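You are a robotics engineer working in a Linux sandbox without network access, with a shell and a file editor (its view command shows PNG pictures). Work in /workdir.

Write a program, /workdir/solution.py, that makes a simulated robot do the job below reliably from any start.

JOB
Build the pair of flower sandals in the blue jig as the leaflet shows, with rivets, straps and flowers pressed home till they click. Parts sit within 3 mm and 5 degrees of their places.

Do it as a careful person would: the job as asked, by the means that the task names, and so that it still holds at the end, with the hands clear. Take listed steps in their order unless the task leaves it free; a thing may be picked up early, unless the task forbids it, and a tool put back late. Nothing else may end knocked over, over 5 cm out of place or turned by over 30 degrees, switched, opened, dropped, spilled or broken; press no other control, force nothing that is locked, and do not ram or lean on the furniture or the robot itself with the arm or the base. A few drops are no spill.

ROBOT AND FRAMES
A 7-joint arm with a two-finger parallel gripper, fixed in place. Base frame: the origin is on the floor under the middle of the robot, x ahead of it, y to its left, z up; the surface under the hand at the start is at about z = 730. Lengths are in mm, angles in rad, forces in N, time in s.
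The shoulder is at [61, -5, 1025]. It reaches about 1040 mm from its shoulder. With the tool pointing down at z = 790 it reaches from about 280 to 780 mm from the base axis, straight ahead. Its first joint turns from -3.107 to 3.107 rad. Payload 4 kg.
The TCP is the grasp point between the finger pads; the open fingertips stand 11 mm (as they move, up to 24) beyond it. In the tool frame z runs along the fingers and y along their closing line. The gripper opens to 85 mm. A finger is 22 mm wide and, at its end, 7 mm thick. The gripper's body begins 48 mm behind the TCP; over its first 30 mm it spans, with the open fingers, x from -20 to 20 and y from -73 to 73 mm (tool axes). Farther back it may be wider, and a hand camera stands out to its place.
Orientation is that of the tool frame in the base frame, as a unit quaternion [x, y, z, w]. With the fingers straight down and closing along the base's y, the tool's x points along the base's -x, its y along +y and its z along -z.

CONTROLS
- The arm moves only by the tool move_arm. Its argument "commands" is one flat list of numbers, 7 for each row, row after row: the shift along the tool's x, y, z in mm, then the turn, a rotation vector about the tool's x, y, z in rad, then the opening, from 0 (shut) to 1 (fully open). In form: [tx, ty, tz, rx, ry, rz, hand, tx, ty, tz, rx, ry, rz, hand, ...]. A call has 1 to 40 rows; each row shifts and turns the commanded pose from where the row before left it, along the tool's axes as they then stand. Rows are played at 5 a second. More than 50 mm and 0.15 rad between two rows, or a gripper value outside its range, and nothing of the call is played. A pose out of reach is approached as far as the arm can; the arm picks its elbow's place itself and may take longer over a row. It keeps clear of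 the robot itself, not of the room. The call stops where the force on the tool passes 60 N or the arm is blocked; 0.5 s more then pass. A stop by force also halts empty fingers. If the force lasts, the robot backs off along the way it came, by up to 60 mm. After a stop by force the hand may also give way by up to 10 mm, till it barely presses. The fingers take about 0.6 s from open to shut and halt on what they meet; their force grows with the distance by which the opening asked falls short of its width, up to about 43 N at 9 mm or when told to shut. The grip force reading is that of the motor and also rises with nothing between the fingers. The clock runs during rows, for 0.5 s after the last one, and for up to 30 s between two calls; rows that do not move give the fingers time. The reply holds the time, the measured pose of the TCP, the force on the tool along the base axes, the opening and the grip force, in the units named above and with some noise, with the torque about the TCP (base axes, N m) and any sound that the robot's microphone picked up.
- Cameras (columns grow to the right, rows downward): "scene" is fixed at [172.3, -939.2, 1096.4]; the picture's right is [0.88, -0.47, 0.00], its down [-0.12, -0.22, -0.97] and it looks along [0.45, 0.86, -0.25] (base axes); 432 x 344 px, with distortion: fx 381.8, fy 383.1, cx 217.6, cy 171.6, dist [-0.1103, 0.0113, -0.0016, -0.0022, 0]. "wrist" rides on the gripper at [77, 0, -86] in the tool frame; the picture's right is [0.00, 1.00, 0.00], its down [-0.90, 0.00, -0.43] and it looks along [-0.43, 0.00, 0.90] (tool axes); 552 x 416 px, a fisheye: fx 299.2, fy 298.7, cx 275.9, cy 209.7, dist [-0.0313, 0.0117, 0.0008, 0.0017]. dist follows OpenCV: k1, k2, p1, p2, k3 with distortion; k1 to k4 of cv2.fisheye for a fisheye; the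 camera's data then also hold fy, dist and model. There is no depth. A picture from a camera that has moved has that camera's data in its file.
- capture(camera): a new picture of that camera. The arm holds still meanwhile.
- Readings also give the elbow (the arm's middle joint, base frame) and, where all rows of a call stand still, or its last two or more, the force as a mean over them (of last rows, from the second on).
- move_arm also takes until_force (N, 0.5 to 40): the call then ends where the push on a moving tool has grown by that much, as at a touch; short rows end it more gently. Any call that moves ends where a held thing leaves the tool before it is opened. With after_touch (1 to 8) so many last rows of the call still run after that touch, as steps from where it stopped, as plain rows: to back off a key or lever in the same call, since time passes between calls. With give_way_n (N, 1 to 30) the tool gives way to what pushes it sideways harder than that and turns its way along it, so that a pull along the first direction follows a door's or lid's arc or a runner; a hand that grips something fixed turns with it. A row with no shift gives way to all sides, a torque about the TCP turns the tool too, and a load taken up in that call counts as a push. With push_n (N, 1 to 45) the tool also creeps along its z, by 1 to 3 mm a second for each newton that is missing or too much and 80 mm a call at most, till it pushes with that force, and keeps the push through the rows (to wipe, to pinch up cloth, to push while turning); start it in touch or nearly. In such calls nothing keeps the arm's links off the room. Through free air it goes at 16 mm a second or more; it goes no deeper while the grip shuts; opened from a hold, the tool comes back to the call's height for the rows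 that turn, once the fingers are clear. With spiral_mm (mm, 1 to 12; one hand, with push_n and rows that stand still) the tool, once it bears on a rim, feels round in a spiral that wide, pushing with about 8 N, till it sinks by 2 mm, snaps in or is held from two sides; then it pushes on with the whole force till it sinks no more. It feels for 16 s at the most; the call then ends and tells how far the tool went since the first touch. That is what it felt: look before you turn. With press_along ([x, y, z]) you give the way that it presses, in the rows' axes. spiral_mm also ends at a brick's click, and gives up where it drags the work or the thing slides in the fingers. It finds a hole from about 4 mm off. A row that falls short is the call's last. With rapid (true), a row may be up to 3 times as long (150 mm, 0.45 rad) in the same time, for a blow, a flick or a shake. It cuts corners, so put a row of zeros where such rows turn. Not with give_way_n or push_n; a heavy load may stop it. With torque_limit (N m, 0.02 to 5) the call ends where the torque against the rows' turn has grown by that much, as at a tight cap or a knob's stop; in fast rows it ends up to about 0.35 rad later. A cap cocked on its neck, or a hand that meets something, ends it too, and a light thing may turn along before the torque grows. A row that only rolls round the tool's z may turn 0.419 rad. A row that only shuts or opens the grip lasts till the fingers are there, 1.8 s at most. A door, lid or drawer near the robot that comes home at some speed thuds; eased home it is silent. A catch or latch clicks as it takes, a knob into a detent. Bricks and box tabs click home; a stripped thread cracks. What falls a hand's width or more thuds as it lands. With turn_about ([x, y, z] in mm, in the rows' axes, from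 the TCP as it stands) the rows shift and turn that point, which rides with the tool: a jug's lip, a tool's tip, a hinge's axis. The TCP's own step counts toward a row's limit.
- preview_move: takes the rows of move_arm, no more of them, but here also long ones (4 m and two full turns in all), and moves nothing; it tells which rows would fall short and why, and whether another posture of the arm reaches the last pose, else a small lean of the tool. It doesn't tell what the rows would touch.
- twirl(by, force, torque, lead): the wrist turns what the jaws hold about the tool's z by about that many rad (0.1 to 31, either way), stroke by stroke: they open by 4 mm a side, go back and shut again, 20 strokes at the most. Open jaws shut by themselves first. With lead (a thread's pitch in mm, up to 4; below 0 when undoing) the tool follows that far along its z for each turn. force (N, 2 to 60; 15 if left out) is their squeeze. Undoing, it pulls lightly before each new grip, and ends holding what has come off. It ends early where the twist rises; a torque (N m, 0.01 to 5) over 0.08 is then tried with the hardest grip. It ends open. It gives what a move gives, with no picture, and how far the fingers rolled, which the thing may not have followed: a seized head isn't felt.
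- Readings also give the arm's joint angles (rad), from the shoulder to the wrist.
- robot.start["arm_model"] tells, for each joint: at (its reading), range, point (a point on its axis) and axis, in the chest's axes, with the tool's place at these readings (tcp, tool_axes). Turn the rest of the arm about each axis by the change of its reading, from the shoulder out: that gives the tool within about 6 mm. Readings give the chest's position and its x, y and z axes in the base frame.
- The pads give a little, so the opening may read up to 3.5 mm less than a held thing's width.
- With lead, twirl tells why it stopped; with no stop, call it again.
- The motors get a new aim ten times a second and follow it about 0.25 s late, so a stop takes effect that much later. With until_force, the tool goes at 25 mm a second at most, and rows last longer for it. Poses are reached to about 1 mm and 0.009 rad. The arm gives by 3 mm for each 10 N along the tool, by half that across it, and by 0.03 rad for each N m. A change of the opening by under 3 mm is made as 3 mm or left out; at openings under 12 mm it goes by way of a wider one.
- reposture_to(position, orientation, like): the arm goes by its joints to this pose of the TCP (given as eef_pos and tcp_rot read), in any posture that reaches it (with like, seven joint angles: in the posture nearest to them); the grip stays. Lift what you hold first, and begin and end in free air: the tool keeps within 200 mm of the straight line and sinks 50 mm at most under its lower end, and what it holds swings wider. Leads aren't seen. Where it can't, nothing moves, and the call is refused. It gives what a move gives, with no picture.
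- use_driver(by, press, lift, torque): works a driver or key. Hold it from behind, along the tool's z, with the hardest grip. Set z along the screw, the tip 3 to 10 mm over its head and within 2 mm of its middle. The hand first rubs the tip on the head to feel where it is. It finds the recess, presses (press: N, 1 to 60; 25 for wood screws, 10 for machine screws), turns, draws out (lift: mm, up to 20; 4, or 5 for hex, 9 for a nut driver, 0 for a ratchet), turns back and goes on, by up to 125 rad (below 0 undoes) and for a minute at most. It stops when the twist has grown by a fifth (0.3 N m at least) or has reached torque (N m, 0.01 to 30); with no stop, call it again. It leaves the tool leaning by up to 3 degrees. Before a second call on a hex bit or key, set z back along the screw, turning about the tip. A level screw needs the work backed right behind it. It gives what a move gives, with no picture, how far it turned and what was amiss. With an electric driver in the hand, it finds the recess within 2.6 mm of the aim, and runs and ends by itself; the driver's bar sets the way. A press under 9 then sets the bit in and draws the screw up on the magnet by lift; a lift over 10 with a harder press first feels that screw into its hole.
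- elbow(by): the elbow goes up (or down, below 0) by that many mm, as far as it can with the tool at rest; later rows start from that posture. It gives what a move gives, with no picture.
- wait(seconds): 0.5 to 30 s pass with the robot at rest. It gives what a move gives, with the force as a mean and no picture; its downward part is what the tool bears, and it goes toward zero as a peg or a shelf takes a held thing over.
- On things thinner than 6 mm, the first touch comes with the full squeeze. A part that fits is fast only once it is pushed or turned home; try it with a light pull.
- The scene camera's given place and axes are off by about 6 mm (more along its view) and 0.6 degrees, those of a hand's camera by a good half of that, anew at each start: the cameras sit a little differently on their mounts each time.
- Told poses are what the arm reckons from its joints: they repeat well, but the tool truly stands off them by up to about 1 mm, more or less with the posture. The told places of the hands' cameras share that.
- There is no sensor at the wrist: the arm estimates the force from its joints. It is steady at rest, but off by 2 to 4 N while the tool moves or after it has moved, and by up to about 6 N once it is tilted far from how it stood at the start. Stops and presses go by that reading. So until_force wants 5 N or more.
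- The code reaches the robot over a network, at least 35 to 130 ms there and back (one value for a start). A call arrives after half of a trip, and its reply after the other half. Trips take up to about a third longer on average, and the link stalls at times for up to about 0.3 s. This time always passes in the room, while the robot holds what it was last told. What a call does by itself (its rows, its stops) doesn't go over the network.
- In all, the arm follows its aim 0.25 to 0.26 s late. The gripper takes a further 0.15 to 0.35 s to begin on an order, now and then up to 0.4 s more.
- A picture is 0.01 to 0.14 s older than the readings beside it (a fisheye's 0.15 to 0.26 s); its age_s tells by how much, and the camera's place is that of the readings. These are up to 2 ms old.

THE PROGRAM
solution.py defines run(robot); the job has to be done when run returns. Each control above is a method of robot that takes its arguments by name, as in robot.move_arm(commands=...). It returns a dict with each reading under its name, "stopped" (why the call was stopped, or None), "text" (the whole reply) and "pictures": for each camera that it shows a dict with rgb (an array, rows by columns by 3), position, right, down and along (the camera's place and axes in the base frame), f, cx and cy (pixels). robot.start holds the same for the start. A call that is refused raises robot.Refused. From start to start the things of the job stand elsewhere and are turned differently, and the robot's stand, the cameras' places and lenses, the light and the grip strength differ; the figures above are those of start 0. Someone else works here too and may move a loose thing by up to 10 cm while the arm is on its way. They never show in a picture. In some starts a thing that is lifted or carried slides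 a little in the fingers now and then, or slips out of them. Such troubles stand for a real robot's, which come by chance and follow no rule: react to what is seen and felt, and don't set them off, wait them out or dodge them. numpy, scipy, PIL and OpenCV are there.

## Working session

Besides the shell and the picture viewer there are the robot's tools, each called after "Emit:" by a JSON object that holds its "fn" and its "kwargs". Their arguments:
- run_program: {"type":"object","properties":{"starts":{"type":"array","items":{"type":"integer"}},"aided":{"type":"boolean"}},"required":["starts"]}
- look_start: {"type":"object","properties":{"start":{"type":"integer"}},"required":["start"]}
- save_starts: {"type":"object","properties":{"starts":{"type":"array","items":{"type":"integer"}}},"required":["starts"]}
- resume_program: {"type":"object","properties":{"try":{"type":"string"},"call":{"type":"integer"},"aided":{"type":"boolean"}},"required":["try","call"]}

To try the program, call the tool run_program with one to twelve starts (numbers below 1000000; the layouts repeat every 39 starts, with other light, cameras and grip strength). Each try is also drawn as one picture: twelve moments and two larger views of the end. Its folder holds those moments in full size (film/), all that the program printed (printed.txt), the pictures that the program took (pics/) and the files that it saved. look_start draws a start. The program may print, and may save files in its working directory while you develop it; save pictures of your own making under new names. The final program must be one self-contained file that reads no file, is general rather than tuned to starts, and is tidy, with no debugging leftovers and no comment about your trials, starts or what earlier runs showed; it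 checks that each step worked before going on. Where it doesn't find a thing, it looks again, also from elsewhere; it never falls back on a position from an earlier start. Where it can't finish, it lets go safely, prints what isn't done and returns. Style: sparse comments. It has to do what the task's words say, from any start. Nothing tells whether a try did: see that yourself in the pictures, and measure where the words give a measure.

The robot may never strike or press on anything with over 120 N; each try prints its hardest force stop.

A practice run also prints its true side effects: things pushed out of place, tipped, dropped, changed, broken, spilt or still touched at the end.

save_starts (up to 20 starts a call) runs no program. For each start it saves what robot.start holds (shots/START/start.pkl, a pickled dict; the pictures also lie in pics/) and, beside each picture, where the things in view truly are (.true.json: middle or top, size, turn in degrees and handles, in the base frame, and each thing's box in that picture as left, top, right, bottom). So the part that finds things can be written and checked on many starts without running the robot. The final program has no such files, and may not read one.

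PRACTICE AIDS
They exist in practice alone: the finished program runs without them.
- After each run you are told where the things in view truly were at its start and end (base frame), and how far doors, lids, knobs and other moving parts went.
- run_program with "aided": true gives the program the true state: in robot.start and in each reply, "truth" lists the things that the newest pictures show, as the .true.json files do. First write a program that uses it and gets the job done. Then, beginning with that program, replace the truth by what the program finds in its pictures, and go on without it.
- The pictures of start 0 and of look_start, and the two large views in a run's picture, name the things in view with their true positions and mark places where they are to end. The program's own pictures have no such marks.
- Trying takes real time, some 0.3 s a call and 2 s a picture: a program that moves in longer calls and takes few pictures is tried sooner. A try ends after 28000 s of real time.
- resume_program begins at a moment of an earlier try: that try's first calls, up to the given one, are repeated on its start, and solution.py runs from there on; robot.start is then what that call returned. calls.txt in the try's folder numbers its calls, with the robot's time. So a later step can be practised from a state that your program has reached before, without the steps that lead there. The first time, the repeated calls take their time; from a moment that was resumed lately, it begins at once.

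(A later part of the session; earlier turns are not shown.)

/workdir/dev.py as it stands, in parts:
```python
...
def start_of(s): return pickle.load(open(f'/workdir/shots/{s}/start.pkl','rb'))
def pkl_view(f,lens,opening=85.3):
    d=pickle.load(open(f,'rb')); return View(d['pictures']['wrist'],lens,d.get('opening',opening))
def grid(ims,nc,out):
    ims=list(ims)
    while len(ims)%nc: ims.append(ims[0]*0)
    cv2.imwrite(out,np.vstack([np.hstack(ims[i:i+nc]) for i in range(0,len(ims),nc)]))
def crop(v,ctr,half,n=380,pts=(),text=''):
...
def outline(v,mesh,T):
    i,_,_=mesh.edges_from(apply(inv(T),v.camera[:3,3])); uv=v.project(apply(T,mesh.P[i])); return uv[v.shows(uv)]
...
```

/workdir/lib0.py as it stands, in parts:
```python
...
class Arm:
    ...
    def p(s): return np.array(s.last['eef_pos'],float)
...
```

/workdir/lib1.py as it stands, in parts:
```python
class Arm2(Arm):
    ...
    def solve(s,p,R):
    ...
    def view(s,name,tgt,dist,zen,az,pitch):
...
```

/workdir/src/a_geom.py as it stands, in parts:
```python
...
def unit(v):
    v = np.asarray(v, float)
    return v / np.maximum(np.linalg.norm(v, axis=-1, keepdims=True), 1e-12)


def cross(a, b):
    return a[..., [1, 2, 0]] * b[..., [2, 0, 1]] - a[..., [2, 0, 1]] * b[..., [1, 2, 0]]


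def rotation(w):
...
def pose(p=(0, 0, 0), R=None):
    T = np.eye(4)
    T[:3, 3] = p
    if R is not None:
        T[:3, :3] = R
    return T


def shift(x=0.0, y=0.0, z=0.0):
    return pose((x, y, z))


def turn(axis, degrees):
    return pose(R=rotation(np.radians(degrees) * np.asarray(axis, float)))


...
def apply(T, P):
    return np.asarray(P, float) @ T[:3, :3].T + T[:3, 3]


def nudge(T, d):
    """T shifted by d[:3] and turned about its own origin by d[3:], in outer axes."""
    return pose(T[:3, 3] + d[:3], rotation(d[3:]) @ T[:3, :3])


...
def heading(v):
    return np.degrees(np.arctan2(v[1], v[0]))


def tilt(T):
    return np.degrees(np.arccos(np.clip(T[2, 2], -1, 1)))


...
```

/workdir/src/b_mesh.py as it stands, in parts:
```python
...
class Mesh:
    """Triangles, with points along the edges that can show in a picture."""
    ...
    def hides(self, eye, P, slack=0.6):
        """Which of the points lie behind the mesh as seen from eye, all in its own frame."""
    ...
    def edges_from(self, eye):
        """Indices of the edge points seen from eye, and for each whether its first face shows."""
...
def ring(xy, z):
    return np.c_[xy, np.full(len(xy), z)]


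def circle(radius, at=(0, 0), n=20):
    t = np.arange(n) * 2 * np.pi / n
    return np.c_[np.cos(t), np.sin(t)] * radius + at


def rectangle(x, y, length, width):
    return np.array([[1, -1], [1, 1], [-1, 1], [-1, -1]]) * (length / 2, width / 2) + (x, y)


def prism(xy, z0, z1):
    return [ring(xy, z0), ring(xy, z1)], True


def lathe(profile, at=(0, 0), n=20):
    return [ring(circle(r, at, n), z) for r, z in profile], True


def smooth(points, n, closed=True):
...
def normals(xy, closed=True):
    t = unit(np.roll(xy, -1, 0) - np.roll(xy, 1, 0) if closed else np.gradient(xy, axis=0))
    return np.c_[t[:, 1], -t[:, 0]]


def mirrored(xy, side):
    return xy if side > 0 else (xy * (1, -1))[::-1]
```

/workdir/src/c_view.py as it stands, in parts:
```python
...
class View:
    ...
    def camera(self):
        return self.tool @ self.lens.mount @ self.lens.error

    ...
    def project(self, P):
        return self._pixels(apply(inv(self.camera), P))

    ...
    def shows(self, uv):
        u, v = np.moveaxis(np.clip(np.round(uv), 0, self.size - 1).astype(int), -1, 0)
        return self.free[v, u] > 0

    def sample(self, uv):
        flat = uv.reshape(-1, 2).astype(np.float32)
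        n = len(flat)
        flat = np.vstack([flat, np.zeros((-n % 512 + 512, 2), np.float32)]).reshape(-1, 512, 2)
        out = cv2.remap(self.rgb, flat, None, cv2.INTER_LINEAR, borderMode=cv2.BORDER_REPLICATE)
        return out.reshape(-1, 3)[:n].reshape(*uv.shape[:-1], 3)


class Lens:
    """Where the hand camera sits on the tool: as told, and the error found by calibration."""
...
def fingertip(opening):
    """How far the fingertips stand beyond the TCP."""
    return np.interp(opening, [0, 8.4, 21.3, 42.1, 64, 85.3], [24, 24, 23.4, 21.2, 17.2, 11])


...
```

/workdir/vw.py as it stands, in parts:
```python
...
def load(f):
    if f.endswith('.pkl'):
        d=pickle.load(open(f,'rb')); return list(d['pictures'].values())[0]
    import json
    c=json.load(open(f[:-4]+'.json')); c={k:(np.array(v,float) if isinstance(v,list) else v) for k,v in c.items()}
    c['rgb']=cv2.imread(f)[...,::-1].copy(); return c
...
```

View /workdir/v/a.png

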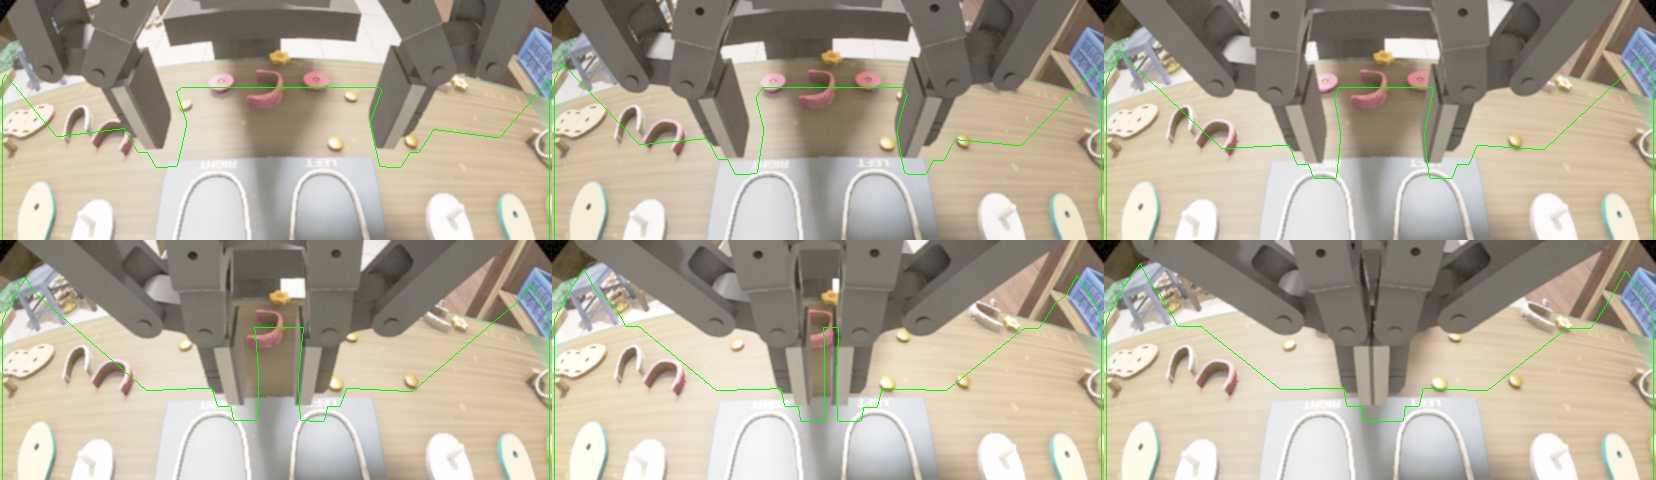

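```bash
cd /workdir; cat > src/d_fit.py <<'E'
# ---------------------------------------------------------------- fitting edges

class Sight:
    """The edge points of a posed mesh that one view shows."""

    def __init__(self, view, mesh, T, screens=()):
        eye = view.camera[:3, 3]
        index, f1, f2 = mesh.edges_from(apply(inv(T), eye))
        P = apply(T, mesh.P[index])
        keep = view.shows(view.project(P))
        self.share = mesh.weight[index][keep].sum() / max(mesh.weight[index].sum(), 1e-6)
        for other, U in screens:
            keep &= ~other.hides(apply(inv(U), eye), apply(inv(U), P))
        self.view, self.mesh, self.index = view, mesh, index[keep]
        up1, up2 = mesh.n1[index] @ T[2, :3], mesh.n2[index] @ T[2, :3]
        lit1, lit2 = np.where(f1 > 0.1, np.maximum(up1, 0), 0), np.where(f2 > 0.1, np.maximum(up2, 0), 0)
        self.lit = (lit1 - lit2)[keep]
        self.rim = np.where(f1 * f2 < 0, np.sign(f1), 0)[keep]
        ray = unit(apply(inv(T), eye) - mesh.P[self.index])
        self.weight = mesh.weight[self.index] * np.linalg.norm(cross(ray, mesh.tangent[self.index]), axis=1)

    def lay(self, T):
        """Places, pixels, pixel normals (away from the first face) and their gradients."""
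        P = apply(T, self.mesh.P[self.index])
        uv = self.view.project(P[None] + 0.1 * np.vstack([np.zeros(3), np.eye(3)])[:, None])
        J = (uv[1:] - uv[0]) / 0.1
        t = unit(np.einsum('knc,nk->nc', J, self.mesh.tangent[self.index] @ T[:3, :3].T))
        n = np.c_[-t[:, 1], t[:, 0]]
        return P, uv[0], n, np.einsum('knc,nc->nk', J, n)

    def profile(self, uv, n, reach):
        """Edge strength (0 to 1) and raw slope across each point, every half pixel."""
        steps = np.arange(-2 * reach - 2, 2 * reach + 3) / 2
        spots = uv[:, None] + steps[None, :, None] * n[:, None]
        side = 0.8 * np.c_[n[:, 1], -n[:, 0]][:, None]
        colour = (self.view.sample(spots + side) + self.view.sample(spots - side)) / 2
        change = colour[:, 4:] - colour[:, :-4]
        slope = np.linalg.norm(change, axis=2)
        level = np.linalg.norm(colour[:, 4:] + colour[:, :-4], axis=2) / 2
        contrast = slope / (0.1 * np.minimum(level, 220) + 7)
        wrong_way = (change[..., 0] + change[..., 2]) * np.where(np.abs(self.lit) > 0.45, self.lit, 0)[:, None] > 0
        strength = contrast ** 2 / (1 + contrast ** 2) * np.where(wrong_way, 0.3, 1)
        return strength * self.view.shows(spots[:, 2:-2]), slope, steps[2:-2]

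    def measure(self, T, sigma):
        P, uv, n, grad = self.lay(T)
        strength, slope, steps = self.profile(uv, n, int(np.ceil(2.5 * sigma + 1)))
        a, b, c = slope[:, :-2], slope[:, 1:-1], slope[:, 2:]
        offset = steps[1:-1] + 0.25 * np.clip((a - c) / np.minimum(a - 2 * b + c, -1e-6), -1, 1)
        merit = strength[:, 1:-1] * ((b >= a) & (b > c)) * np.exp(-0.5 * (offset / sigma) ** 2)
        best = merit.argmax(1)
        rows = np.arange(len(best))
        return P, grad, offset[rows, best], merit[rows, best]


def edge_score(sights, T, sigma=1.2):
    """How much of the expected outline is there, from 0 to 1."""
    sights = [s for s in sights if len(s.index)]
    found = sum(s.measure(T, sigma)[3] @ s.weight for s in sights)
    return found / (sum(s.weight.sum() for s in sights) + 1e-6)


def fit(mesh, T, views, spread, sigmas=(4, 3, 2, 1.5, 1.2, 1), prior=None, screens=(), riding=False):
    """Refines the pose T against the views; spread is how far it may be from the prior (mm, rad).

    A riding pose is in the tool's frame. Returns the pose and its edge score."""
    prior = T if prior is None else prior
    stiff = np.diag(1 / np.asarray(spread, float) ** 2) if np.ndim(spread) == 1 else np.linalg.inv(spread)
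    frames = [v.tool if riding else np.eye(4) for v in views]
    sights = []
    for k, sigma in enumerate(sigmas):
        if k % 2 == 0:
            sights = [(Sight(v, mesh, F @ T, screens), F) for v, F in zip(views, frames)]
            sights = [(s, F) for s, F in sights if len(s.index) > 3]
        for _ in range(2):
            H, g = stiff.copy(), stiff @ gap(T, prior)
            for sight, F in sights:
                P, grad, offset, merit = sight.measure(F @ T, sigma)
                grad, P = grad @ F[:3, :3], apply(inv(F), P)
                J = np.c_[grad, cross(P - T[:3, 3], grad)]
                w = merit * sight.weight / sigma ** 2
                H += J.T @ (J * w[:, None])
                g += J.T @ (w * offset)
            T = nudge(T, np.linalg.solve(H, g))
    total = sum(s.weight.sum() for s, _ in sights)
    return T, sum(edge_score([s], F @ T) * s.weight.sum() for s, F in sights) / (total + 1e-6)


E
cat > shapes.py <<'E'
from dev import *
px=np.array([(66,730),(80,790),(125,842),(200,873),(280,881),(350,872),(420,865),(490,882),(570,915),(640,925),(730,916),(810,893),(865,850),(886,780),(875,725),(830,665),(760,610),(680,567),(610,548),(540,552),(470,567),(400,580),(300,582),(200,597),(130,625),(80,672)],float)
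OUT0=np.c_[(px[:,0]-453)/6,(735-px[:,1])/6]*.972
px=np.array([(997,665),(1010,712),(1045,745),(1100,765),(1220,779),(1340,792),(1390,790),(1450,765),(1510,725),(1545,680),(1554,630),(1540,583),(1505,550),(1450,530),(1390,524),(1240,540),(1110,557),(1050,577),(1010,615)],float)
RIM0=np.c_[(px[:,0]-1276)/4,(px[:,1]-665)/4]*.98; RIM0=RIM0[::-1]
S=dict(out=np.zeros(len(OUT0)),post=37.,hole=4.3,t=8.,to=10.,pr=4.,ph=32.,
  slots=np.array([[-33,0,17.3,13,4],[-3,2.2,17.3,14.6,4],[31,-1.6,23,16.8,4]],float),
  rim=np.zeros(len(RIM0)),rw=3.2,rh=3.,jl=175.,jw=195.,jh=10.,jx=0.,py=46.,rx=-3.)
def outl(S): return smooth(OUT0+normals(OUT0)*S['out'][:,None],64)
def sole(kind,side,S):
    o=mirrored(outl(S),side); posts=[(-S['post'],0),(S['post'],0)]
    if kind=='outsole':
        r=S['pr']; return Mesh([prism(o,0,S['to'])]+[lathe([(r,S['to']),(r,S['ph']-1.5),(r-1,S['ph'])],p,12) for p in posts],2.5)
    marks=[ring(circle(S['hole'],p,12),S['t']) for p in posts]
    if kind=='footbed': marks+=[ring(rectangle(x,side*y+s*h,l,w),S['t']) for x,y,h,l,w in S['slots'] for s in (1,-1)]
    return Mesh([prism(o,0,S['t'])],2.5,marks)
def jig(S):
    c=smooth(RIM0+normals(RIM0)*S['rim'][:,None],56)+(S['rx'],S['py']); sol=[prism(rectangle(0,0,S['jl'],S['jw']),-S['jh'],0)]
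    for side in (1,-1):
        a=mirrored(c,side); b=a+normals(a)*S['rw']
        sol.append(([ring(b,0),ring(b,S['rh']),ring(a,S['rh']),ring(a,0)],False))
    return Mesh(sol,3.)
MOUNT=pose((76.8,1.2,-86.3),np.array([[0,-.9024,-.431],[1,0,0],[0,-.431,.9024]])); MOUNT[:3,:3]=Rotation.from_matrix(MOUNT[:3,:3]).as_matrix()
def bundle(objs,S,free,L,sigmas,cal=True,show=True,loose=0):
    """objs: list of dict(build,T,views,spread); free: list of (key,index,sd)"""
    def get(k,i): return S[k] if i is None else S[k][i]
    def put(k,i,v):
        if i is None: S[k]=v
        else: S[k][i]=v
    x0=np.array([get(k,i) for k,i,_ in free]); sd=np.array([s for *_,s in free])
    for o in objs: o['T0']=o['T'].copy()
    for sigma in sigmas:
        n=6+6*len(objs)+len(free); H=np.zeros((n,n)); g=np.zeros(n); ns=6+6*len(objs)
        rms=[]
        for j,o in enumerate(objs):
            m=o['build'](S); dP=[]
            for k,i,_ in free:
                if k not in o['keys']: dP.append(None); continue
                v=get(k,i); put(k,i,v+.01); V=o['build'](S).V; put(k,i,v)
                d=(V-m.V)/.01; dP.append(d[m.a]*(1-m.along)+d[m.b]*m.along)
            o['mesh']=m
            for v in o['views']:
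                s=Sight(v,m,o['T'])
                if len(s.index)<4: continue
                P,gr,off,me=s.measure(o['T'],sigma); C=v.camera
                J=np.zeros((len(P),n)); gc=gr@C[:3,:3]; Pc=apply(inv(C),P)
                if cal: J[:,:6]=-np.c_[gc,cross(Pc,gc)]
                J[:,6+6*j:12+6*j]=np.c_[gr,cross(P-o['T'][:3,3],gr)]
                go=gr@o['T'][:3,:3]
                for q,d in enumerate(dP):
                    if d is not None: J[:,ns+q]=np.sum(go*d[s.index],1)
                w=me*s.weight/sigma**2
                Hv=J.T@(J*w[:,None]); gv=J.T@(w*off)
                if loose:
                    B=J.T@(gr*w[:,None]); A=np.linalg.inv(gr.T@(gr*w[:,None])+np.eye(3)/loose**2); b=gr.T@(w*off)
                    Hv-=B@A@B.T; gv-=B@A@b; v.slip=A@b
                H+=Hv; g+=gv; rms.append(me@s.weight/s.weight.sum())
            st=1/np.array(o['spread'],float)**2; sl=slice(6+6*j,12+6*j); H[sl,sl]+=np.diag(st); g[sl]+=st*gap(o['T'],o['T0'])
        st=1/np.array([4,4,4,.01,.01,.01])**2; H[:6,:6]+=np.diag(st); g[:6]+=st*gap(L.error,np.eye(4))*cal
        x=np.array([get(k,i) for k,i,_ in free])
        if len(free): H[ns:,ns:]+=np.diag(1/sd**2); g[ns:]+=(x0-x)/sd**2
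        d=np.linalg.solve(H,g)
        L.error=L.error@pose(d[:3],rotation(d[3:6]))
        for j,o in enumerate(objs): o['T']=nudge(o['T'],d[6+6*j:12+6*j])
        for q,(k,i,_) in enumerate(free): put(k,i,x[q]+d[ns+q])
    if show:
        e=gap(np.eye(4),L.error); print('err',e[:3],np.degrees(e[3:]),'score',np.mean(rms))
        for o in objs: print('  T',o['T'][:3,3],'yaw %.2f tilt %.2f'%(heading(o['T'][:3,0]),tilt(o['T'])))
E
cat > t2.py <<'E'
from shapes import *
L=Lens(start_of(1)); L.mount=MOUNT; R='runs/005_start1/'
def vs(n): return [pkl_view(f,L) for f in sorted(glob.glob(R+n+'[0-9]*.pkl'))]
sp=[5,5,.01,1e-4,1e-4,.1]
objs=[dict(build=jig,T=shift(585,55,749),views=vs('jig'),spread=[5,5,5,1e-4,1e-4,.1],keys='rim rw rh jl jw jh py rx'.split()),
 dict(build=lambda S:sole('footbed',-1,S),T=shift(378,-319,739)@turn(EZ,80)@shift(-3.5,0,0),views=vs('fb'),spread=[5,5,5,1e-4,1e-4,.1],keys='out post hole slots t'.split()),
 dict(build=lambda S:sole('midsole',1,S),T=shift(581.5,324,739),views=vs('mid'),spread=[5,5,5,1e-4,1e-4,.1],keys='t'.split()),
 dict(build=lambda S:sole('outsole',1,S),T=shift(581.5,224,739),views=vs('out'),spread=[5,5,5,1e-4,1e-4,.1],keys='to pr ph'.split())]
t=time.time()
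bundle(objs,S,[],L,[10,10,8,8,6,6,4,4,3,3,2,2]); print(time.time()-t)
free=[(k,None,3.) for k in 'rw rh jl jw jh py rx post hole to pr ph'.split()]
bundle(objs,S,free,L,[4,4,3,3,2,2,2,1.5,1.5],loose=.5)
free+=[('out',i,.5) for i in range(len(OUT0))]+[('rim',i,.5) for i in range(len(RIM0))]+[('slots',(i,j),1.) for i in range(3) for j in range(5)]
bundle(objs,S,free,L,[2,1.5,1.5,1.5,1.2,1.2],loose=.5)
print(S); pickle.dump((S,L.error,[o['T'] for o in objs]),open('fit1.pkl','wb'))
for o in objs: print(np.array([v.slip for v in o['views']]).T)
ims=[]
for o,h in zip(objs,(110,75,75,75)):
    for v in o['views'][1:3]: ims.append(crop(v,o['T'][:3,3],h,480,[(outline(v,o['mesh'],o['T']),(0,0,255))]))
grid(ims,4,'v/a.png')
E
python3 t2.py
```

```text
err [-4.01 -2.35  4.53] [ 0.16  0.1  -0.24] score 0.6345951308577132
  T [571.78  55.35 753.24] yaw 0.53 tilt 0.00
  T [ 377.93 -321.94  740.06] yaw 80.74 tilt 0.00
  T [581.88 325.49 739.75] yaw 0.38 tilt 0.00
  T [582.05 225.5  738.13] yaw 0.55 tilt 0.00
2.2342705726623535
err [-3.59 -3.03  4.61] [ 0.03 -0.07 -0.07] score 0.7549153754320762
  T [570.46  55.43 752.6 ] yaw 0.15 tilt 0.00
  T [ 377.92 -321.97  739.44] yaw 80.63 tilt 0.00
  T [581.94 325.61 739.29] yaw 0.20 tilt 0.00
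  T [582.05 225.54 740.58] yaw 0.26 tilt 0.00
err [-3.5  -3.35  4.86] [-0.09 -0.1  -0.01] score 0.7827781075555476
  T [570.47  55.44 753.13] yaw 0.11 tilt 0.00
  T [ 377.92 -321.96  739.42] yaw 80.61 tilt 0.00
  T [582.01 325.64 739.21] yaw 0.11 tilt 0.00
  T [582.14 225.56 740.33] yaw 0.13 tilt 0.00
{'out': array([ 0.25,  0.62,  0.09, -0.2 , -0.19, -0.43, -0.47,  0.3 , -0.04, -0.16, -0.11, -0.02, -0.14, -0.38,  0.07,  0.33,  0.37,  0.39, -0.13, -0.48, -0.51, -0.28, -0.29,
       -0.07, -0.  ,  0.08]), 'post': np.float64(36.80215984066449), 'hole': np.float64(4.456960785325236), 't': 8.0, 'to': np.float64(7.375060903103279), 'pr': np.float64(3.966402313986954), 'ph': np.float64(27.417303678360593), 'slots': array([[-32.86,   0.05,  17.18,  12.89,   3.94],
       [ -2.99,   1.99,  17.19,  14.75,   3.99],
       [ 30.87,  -1.57,  22.88,  16.82,   4.05]]), 'rim': array([ 0.87,  0.24, -0.28, -0.69, -0.79, -0.61,  0.06,  0.8 ,  0.43,  0.17, -0.37,  0.06,  0.21,  0.07, -0.23, -0.65, -0.4 ,  0.24,  0.43]), 'rw': np.float64(2.707209566231839), 'rh': np.float64(4.318139291131338), 'jl': np.float64(173.7109069598658), 'jw': np.float64(193.11005800403092), 'jh': np.float64(17.35661024496316), 'jx': 0.0, 'py': np.float64(47.801264908692325), 'rx': np.float64(0.3328936881908786)}
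[[-0.1  -0.14 -0.2   0.26  0.09 -0.06 -0.22 -0.   -0.17 -0.01 -0.08  0.21  0.07  0.26 -0.11  0.25]
 [-0.12 -0.03  0.35  0.1   0.22 -0.15 -0.09  0.03 -0.31  0.06 -0.01 -0.06 -0.11 -0.01  0.27 -0.14]
 [ 0.04  0.15 -0.19 -0.1  -0.32  0.   -0.08  0.13  0.05  0.06 -0.15  0.07  0.05 -0.16  0.43  0.08]]
[[-0.11  0.21 -0.13  0.39 -0.07 -0.37  0.36 -0.28]
 [ 0.06 -0.28 -0.12  0.06  0.11 -0.05  0.24 -0.04]
 [-0.11  0.04  0.1  -0.26  0.22 -0.07  0.04  0.04]]
[[ 0.15 -0.08 -0.08  0.04]
 [ 0.18 -0.17 -0.18  0.15]
 [-0.17  0.17  0.2  -0.17]]
[[ 0.13 -0.16  0.22  0.06  0.03 -0.24]
 [ 0.13 -0.04 -0.11  0.15  0.04 -0.17]
 [-0.15  0.28 -0.21  0.15 -0.08  0.02]]
```

View /workdir/v/a.png

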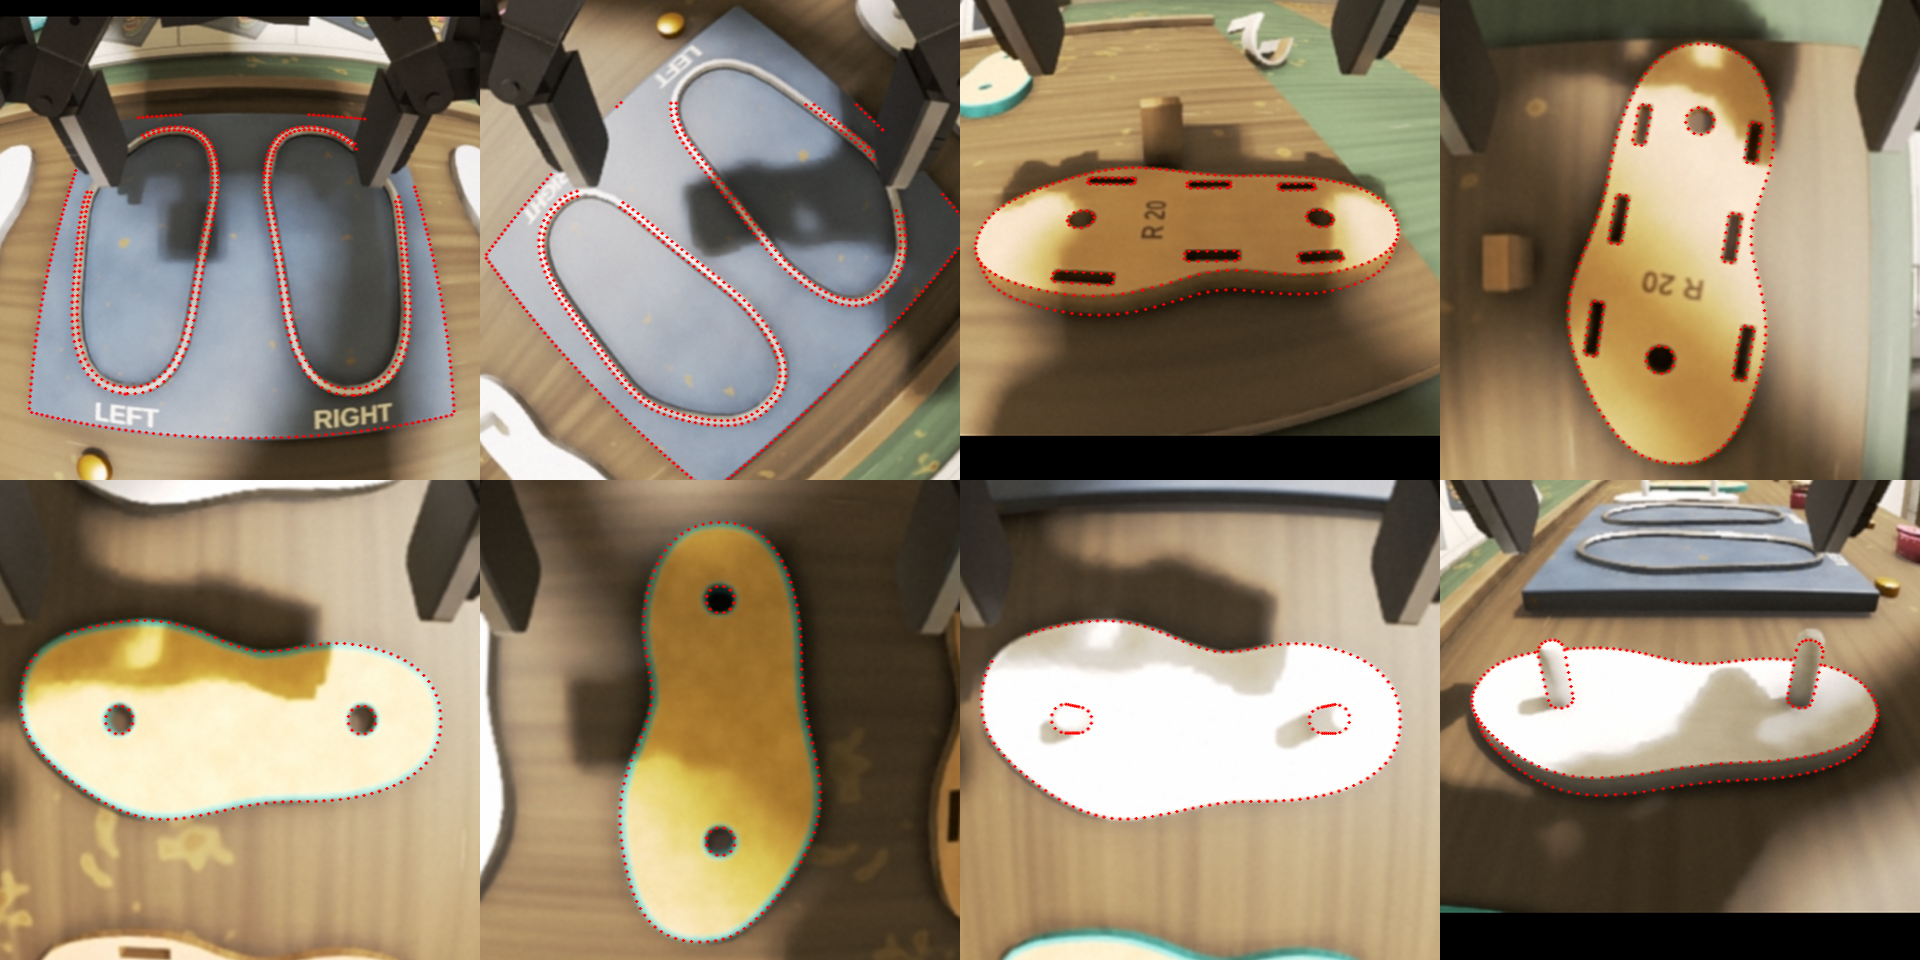

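```bash
cd /workdir; cat >> shapes.py <<'E'
def sweep(path,half,lo,hi,place):
    n=normals(path,False); half=np.broadcast_to(half,len(path))[:,None]
    a,b=path+n*half,path-n*half
    return np.stack([place(a,lo),place(a,hi),place(b,hi),place(b,lo)],1),True
def arch(S,k):
    H,th,tw,w0,w1,tl=(S[k+s] for s in ('H','th','tw','w0','w1','tl'))
    c=ARCH[k].copy(); c=c+normals(np.vstack([c,c[-2:-1]*(-1,1)]),False)[:-1]*S[k+'o'][:,None]
    c=np.vstack([[[H,tl]],c]); p=smooth(np.vstack([c,(c[-2::-1])*(-1,1)]),23,False)
    w=w0+(w1-w0)*(p[:,1]-tl)/(p[:,1].max()-tl)
    sol=[sweep(p,th/2,-w/2,w/2,lambda q,x:np.c_[x,q])]
    sol[0]=(sol[0][0][:,::-1],True)
    for s in (1,-1): sol.append(([ring(rectangle(0,s*H,tw-S['ch']*2,th-1),0),ring(rectangle(0,s*H,tw,th),1.5),ring(rectangle(0,s*H,tw,th),tl)],True))
    if k=='toe': sol.append(lathe([(S['sr'],p[:,1].max()+th/2),(S['sr'],S['sh'])],n=8))
    return Mesh(sol,2.)
def heel(S):
    H,th,tw=S['heelH'],S['heelth'],S['heeltw']
    c=ARCH['heel'].copy(); c=c+normals(np.vstack([c,c[-2:-1]*(1,-1)]),False)[:-1]*S['heelo'][:,None]
    c=np.vstack([[[S['hx'],H]],[[-1,H]],c]); p=smooth(np.vstack([c,(c[-2::-1])*(1,-1)]),21,False)
    o=np.ones(len(p)); sol=[sweep(p,th/2,o*S['hz0'],o*S['hz1'],lambda q,z:np.c_[q,z])]
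    sol[0]=(sol[0][0][:,::-1],True)
    for s in (1,-1): sol.append(([ring(rectangle(0,s*H,tw-S['ch']*2,th-1),0),ring(rectangle(0,s*H,tw,th),1.5),ring(rectangle(0,s*H,tw,th),S['hz0'])],True))
    return Mesh(sol,2.)
ARCH=dict(toe=np.array([(22.6,14),(20.5,22),(15.5,28.5),(8,31.3),(0,32)]),ins=np.array([(17,15),(15.8,26),(13,37),(7.5,43.7),(0,45.5)]),heel=np.array([(-8,17.2),(-15,15.3),(-22,10),(-26.5,0)]))
S2=dict(toeH=22.9,toeth=3.,toetw=16.,toew0=17.,toew1=20.,toetl=7.,toeo=np.zeros(5),insH=17.2,insth=3.,instw=14.,insw0=15.,insw1=18.,instl=7.,inso=np.zeros(5),
  ch=.7,sr=2.,sh=38.,heelH=17.2,heelth=3.,heeltw=12.,heelo=np.zeros(4),hx=6.,hz0=26.,hz1=40.)
def volume(m):
    A,B,C=(m.V[m.tris[:,k]] for k in range(3)); return np.sum(cross(A,B)*C)/6
def lying(m,c,yaw,t):
    T=turn(EZ,yaw+90)@turn(EY,-t); T[:3,3]=np.array(c)-T[:3,:3]@m.centre; return T
E
cat > t3.py <<'E'
from shapes import *
L=Lens(start_of(1)); L.mount=MOUNT; R='runs/005_start1/'; L.error=pickle.load(open('fit1.pkl','rb'))[1]
def vs(n): return [pkl_view(f,L) for f in sorted(glob.glob(R+n+'[0-9]*.pkl'))]
S=S2; sp=[1,1,1,.03,.03,.05]
objs=[]
for k,b,c,y,t in (('toe',lambda S:arch(S,'toe'),(384,55.5,748.3),170,86),('ins',lambda S:arch(S,'ins'),(332,283.5,747.3),-19,87),('heel',heel,(446,454.5,747.3),14,50)):
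    m=b(S); print(volume(m),m.V.min(0),m.V.max(0))
    objs.append(dict(build=b,T=lying(m,c,y,t),views=vs(k),spread=sp,keys=[q for q in S if q.startswith(k) or (k=='toe' and q in('sr','sh')) or (k=='heel' and q in('hx','hz0','hz1'))]))
bundle(objs,S,[],L,[4,3,2,2],cal=False)
free=[(k,None,.7) for k in S if np.ndim(S[k])==0 and k not in('ch',)]+[(k,i,1.) for k in S if np.ndim(S[k])==1 for i in range(len(S[k]))]
bundle(objs,S,free,L,[4,3,3,2,2,2,1.5,1.5,1.2,1.2],cal=False,loose=.3)
print({k:np.round(v,2).tolist() for k,v in S.items()}); pickle.dump((S,[o['T'] for o in objs]),open('fit2.pkl','wb'))
ims=[]
for o in objs:
    m=o['mesh']; print(m.V.min(0),m.V.max(0),apply(o['T'],m.centre),apply(o['T'],m.V)[:,2].min())
    for v in o['views'][:2]+o['views'][-3:]: ims.append(crop(v,apply(o['T'],m.centre),36,380,[(outline(v,m,o['T']),(0,255,0))]))
grid(ims,5,'v/a.png')
E
python3 t3.py
```

```text
5197.300390186668 [-10.  -24.4   0. ] [10.  24.4 38. ]
5260.439743619743 [ -9.  -18.7   0. ] [ 9.  18.7 47. ]
5300.252490768579 [-28.  -18.8   0. ] [ 6.01 18.8  40.  ]
err [-3.5  -3.35  4.86] [-0.09 -0.1  -0.01] score 0.7132597091885264
  T [380.86  37.03 746.7 ] yaw -101.84 tilt 85.49
  T [339.42 305.83 745.7 ] yaw 63.41 tilt 86.43
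  T [440.36 476.22 743.57] yaw 103.56 tilt 50.01
err [-3.5  -3.35  4.86] [-0.09 -0.1  -0.01] score 0.6615634220582888
  T [380.89  37.23 747.17] yaw -98.94 tilt 85.74
  T [339.3  305.42 746.07] yaw 68.99 tilt 85.90
  T [440.53 475.82 743.91] yaw 103.23 tilt 50.46
{'toeH': 22.94, 'toeth': 3.38, 'toetw': 15.74, 'toew0': 14.93, 'toew1': 19.05, 'toetl': 8.23, 'toeo': [-0.08, -0.23, -0.53, -0.29, -0.27], 'insH': 17.28, 'insth': 3.41, 'instw': 14.23, 'insw0': 13.45, 'insw1': 16.27, 'instl': 8.0, 'inso': [0.08, 0.16, -0.24, -0.44, -0.85], 'ch': 0.7, 'sr': 1.96, 'sh': 37.48, 'heelH': 17.27, 'heelth': 3.33, 'heeltw': 11.54, 'heelo': [-0.19, -0.16, -0.08, -0.81], 'hx': 6.05, 'hz0': 26.07, 'hz1': 39.51}
[ -9.51 -24.64   0.  ] [ 9.51 24.64 37.49] [384.18  55.64 748.56] 739.4021049907063
[ -8.14 -19.     0.  ] [ 8.14 19.   46.35] [331.99 283.49 747.73] 739.0195545783786
[-27.35 -18.94   0.  ] [ 6.05 18.94 39.52] [445.77 454.44 748.28] 739.4084817239791
```

View /workdir/v/a.png

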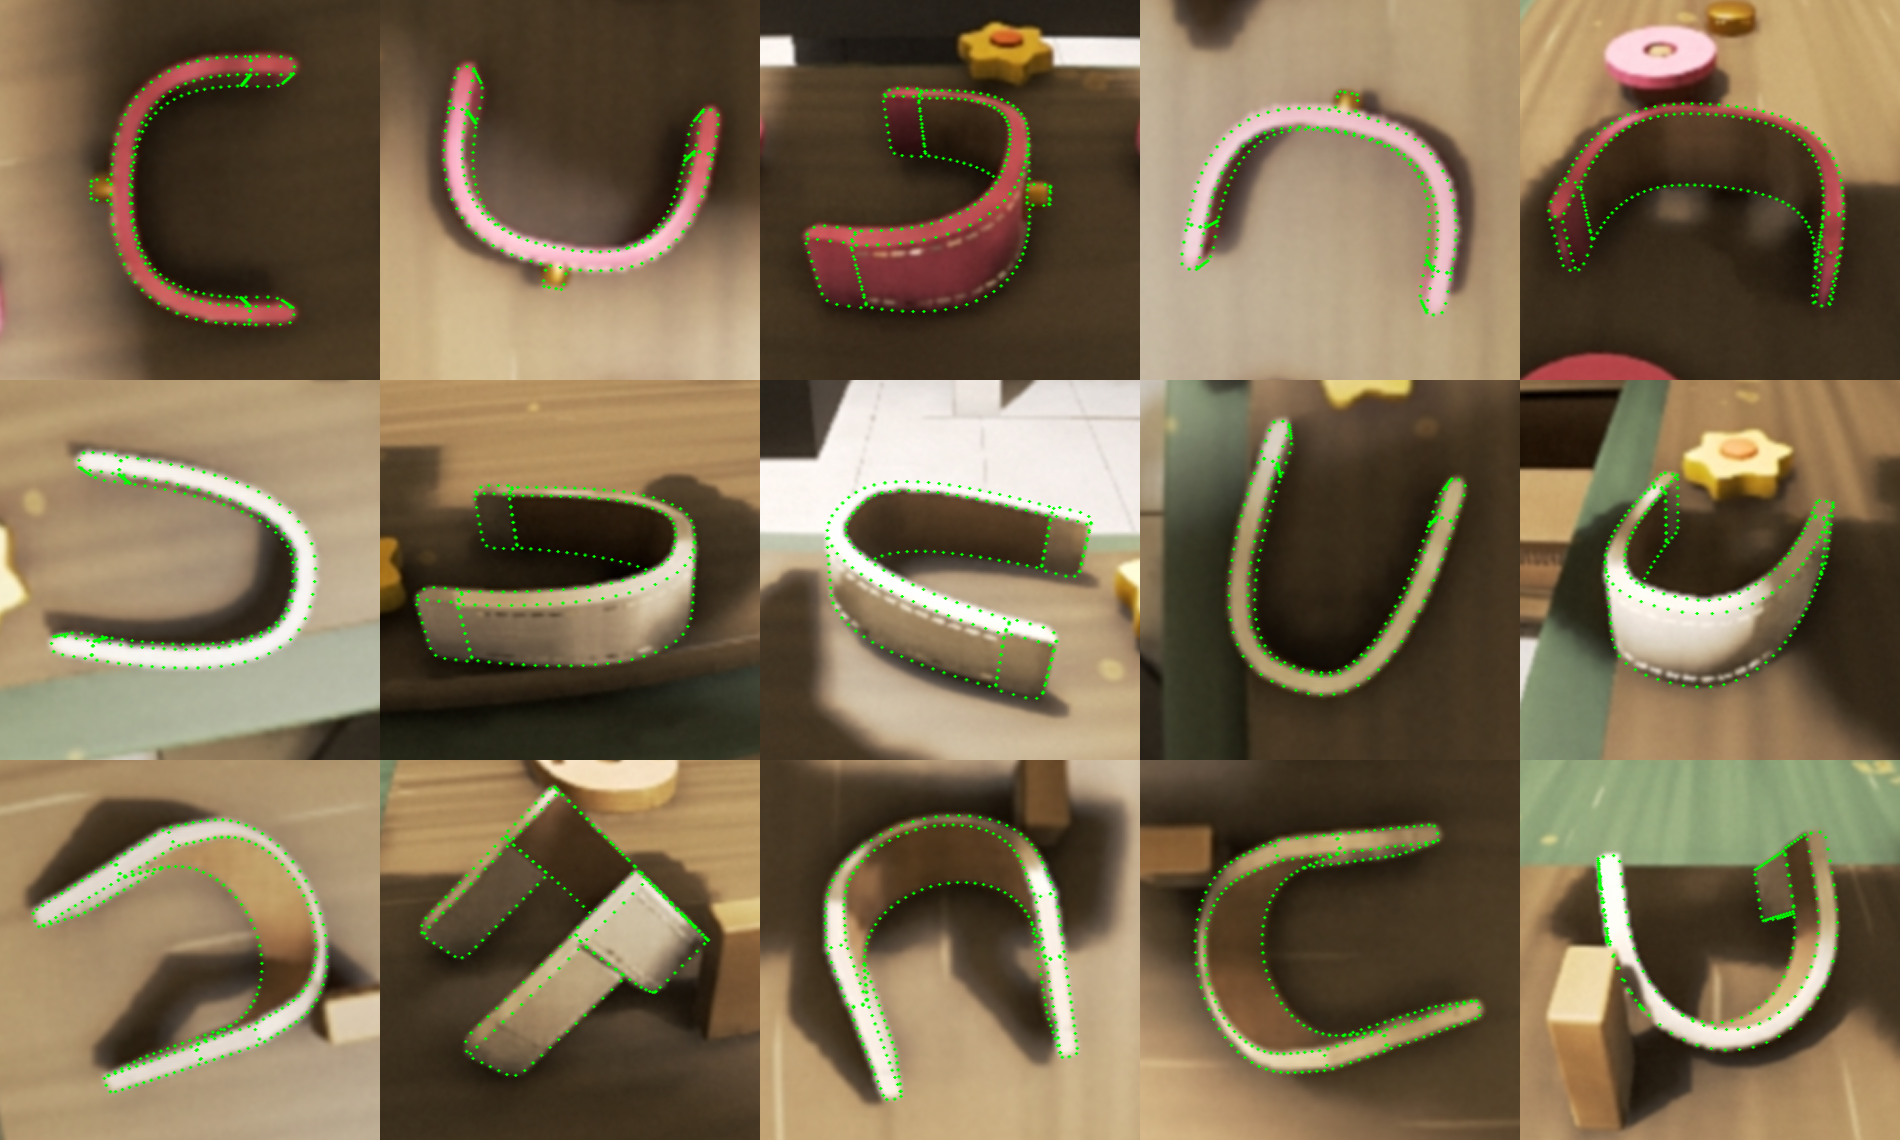

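```bash
cd /workdir; cat > t4.py <<'E'
from shapes import *
L=Lens(start_of(1)); L.mount=MOUNT; R='runs/005_start1/'; L.error=pickle.load(open('fit1.pkl','rb'))[1]
def vs(n): return [pkl_view(f,L) for f in sorted(glob.glob(R+n+'[0-9]*.pkl'))]
S=dict(fo=12.5,fi=8.3,fm=10.5,fz0=3.,fz1=9.,dr=4.,dh=12.,hub=6.,rr=8.,rz=6.,rt=6.,cr=14.5,ct=4.,chole=4.5,bl=10.,bw=18.,bh=26.)
def star(S):
    t=np.arange(24)*np.pi/12; r=np.tile([S['fo'],S['fm'],S['fi'],S['fm']],6); return np.c_[r*np.cos(t),r*np.sin(t)]
flower=lambda S:Mesh([prism(star(S),S['fz0'],S['fz1']),lathe([(S['dr'],S['fz1']),(S['dr']*.85,S['fz1']+1.5),(S['dr']*.4,S['dh'])],n=12)],1.5)
rivet=lambda S:Mesh([lathe([(S['rr'],0),(S['rr'],S['rz']),(S['rt'],7.3),(2,8)],n=20)],2)
cush=lambda S:Mesh([prism(circle(S['cr'],n=28),0,S['ct'])],2.5,[ring(circle(S['chole'],n=12),S['ct'])])
block=lambda S:Mesh([prism(rectangle(0,0,S['bl'],S['bw']),0,S['bh'])],2)
sp=[1,1,.1,1e-3,1e-3,.2]
objs=[dict(build=flower,T=shift(338,328.5,739.3)@turn(EZ,97),views=vs('ins'),spread=sp,keys='fo fi fm fz0 fz1 dr'.split()),
dict(build=rivet,T=shift(398,-39.5,739.3),views=vs('toe'),spread=sp,keys='rr rz rt'.split()),
dict(build=cush,T=shift(370,.5,747.3),views=vs('toe'),spread=sp,keys='cr ct chole'.split()),
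dict(build=block,T=shift(433,-310,739.3),views=vs('fb'),spread=[5,5,.1,1e-3,1e-3,1e-3],keys='bl bw bh'.split())]
bundle(objs,S,[],L,[8,8,6,6,4,3,2,2],cal=False)
free=[(k,None,2.) for o in objs for k in o['keys']]
bundle(objs,S,free,L,[5,5,4,4,3,3,2,2,2,1.5,1.5,1.2,1.2],cal=False,loose=.3)
print({k:np.round(v,2).tolist() for k,v in S.items()})
ims=[]
for o in objs:
    m=o['mesh']
    for v in o['views'][:1]+o['views'][-5:]: ims.append(crop(v,apply(o['T'],m.centre),24,280,[(outline(v,m,o['T'])[::2],(0,255,0))]))
grid(ims,6,'v/a.png')
# finger tips
for h,o in (('1',85.3),('0.75',64),('0.5',42.1),('0.25',21.3),('0.1',8.4),('0',0)):
    v=pkl_view(f'runs/004_start1/h{h}.pkl',L,o); v.tool=np.eye(4)
    T0=fingertip(o); m=Mesh([prism(rectangle(0,s*(o/2+3.5),22,7),T0-37,T0) for s in (1,-1)],2)
    v.free[:]=1
    best=max((fit(m,shift(0,0,dz),[v],[1e-3,2,3,1e-4,1e-4,1e-4]) for dz in (-6,-4,-2,0,2)),key=lambda r:r[1])
    print(o,T0,best[0][:3,3],best[1]); v.rgb=255*(v.rgb/255)**.6
    ims.append(crop(v,np.array([0,-o/2,5.]),35,280,[(outline(v,m,best[0]),(0,255,0))]))
grid(ims,6,'v/a.png')
E
python3 t4.py
```

```text
err [-3.5  -3.35  4.86] [-0.09 -0.1  -0.01] score 0.5419209113621528
  T [338.01 328.39 739.4 ] yaw 73.79 tilt 0.01
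  T [398.54 -39.39 739.29] yaw 0.55 tilt 0.00
  T [370.44   0.54 747.26] yaw 0.75 tilt 0.00
  T [ 430.17 -314.45  739.28] yaw 0.00 tilt 0.01
err [-3.5  -3.35  4.86] [-0.09 -0.1  -0.01] score 0.6655316620678454
  T [337.95 328.33 739.4 ] yaw 67.54 tilt 0.03
  T [398.58 -38.92 739.28] yaw 1.30 tilt 0.00
  T [370.41   0.45 747.28] yaw -0.42 tilt 0.00
  T [ 429.22 -314.9   739.33] yaw -0.00 tilt 0.02
{'fo': 13.79, 'fi': 9.89, 'fm': 11.68, 'fz0': 3.52, 'fz1': 9.32, 'dr': 4.92, 'dh': 12.0, 'hub': 6.0, 'rr': 7.6, 'rz': 3.64, 'rt': 5.01, 'cr': 14.48, 'ct': 3.61, 'chole': 4.59, 'bl': 7.47, 'bw': 15.53, 'bh': 25.59}
85.3 11.0 [-0.    0.08  0.11] 0.5989841794698932
64 17.2 [-0.    0.09  0.69] 0.6013574112200244
42.1 21.2 [-0.    0.09  1.  ] 0.5838261247602429
21.3 23.4 [-0.    0.08  0.58] 0.48886713169264945
8.4 24.0 [-0.    0.07  0.14] 0.5101729403439158
0 24.0 [-0.   -0.58 -0.17] 0.42207544812346826
```

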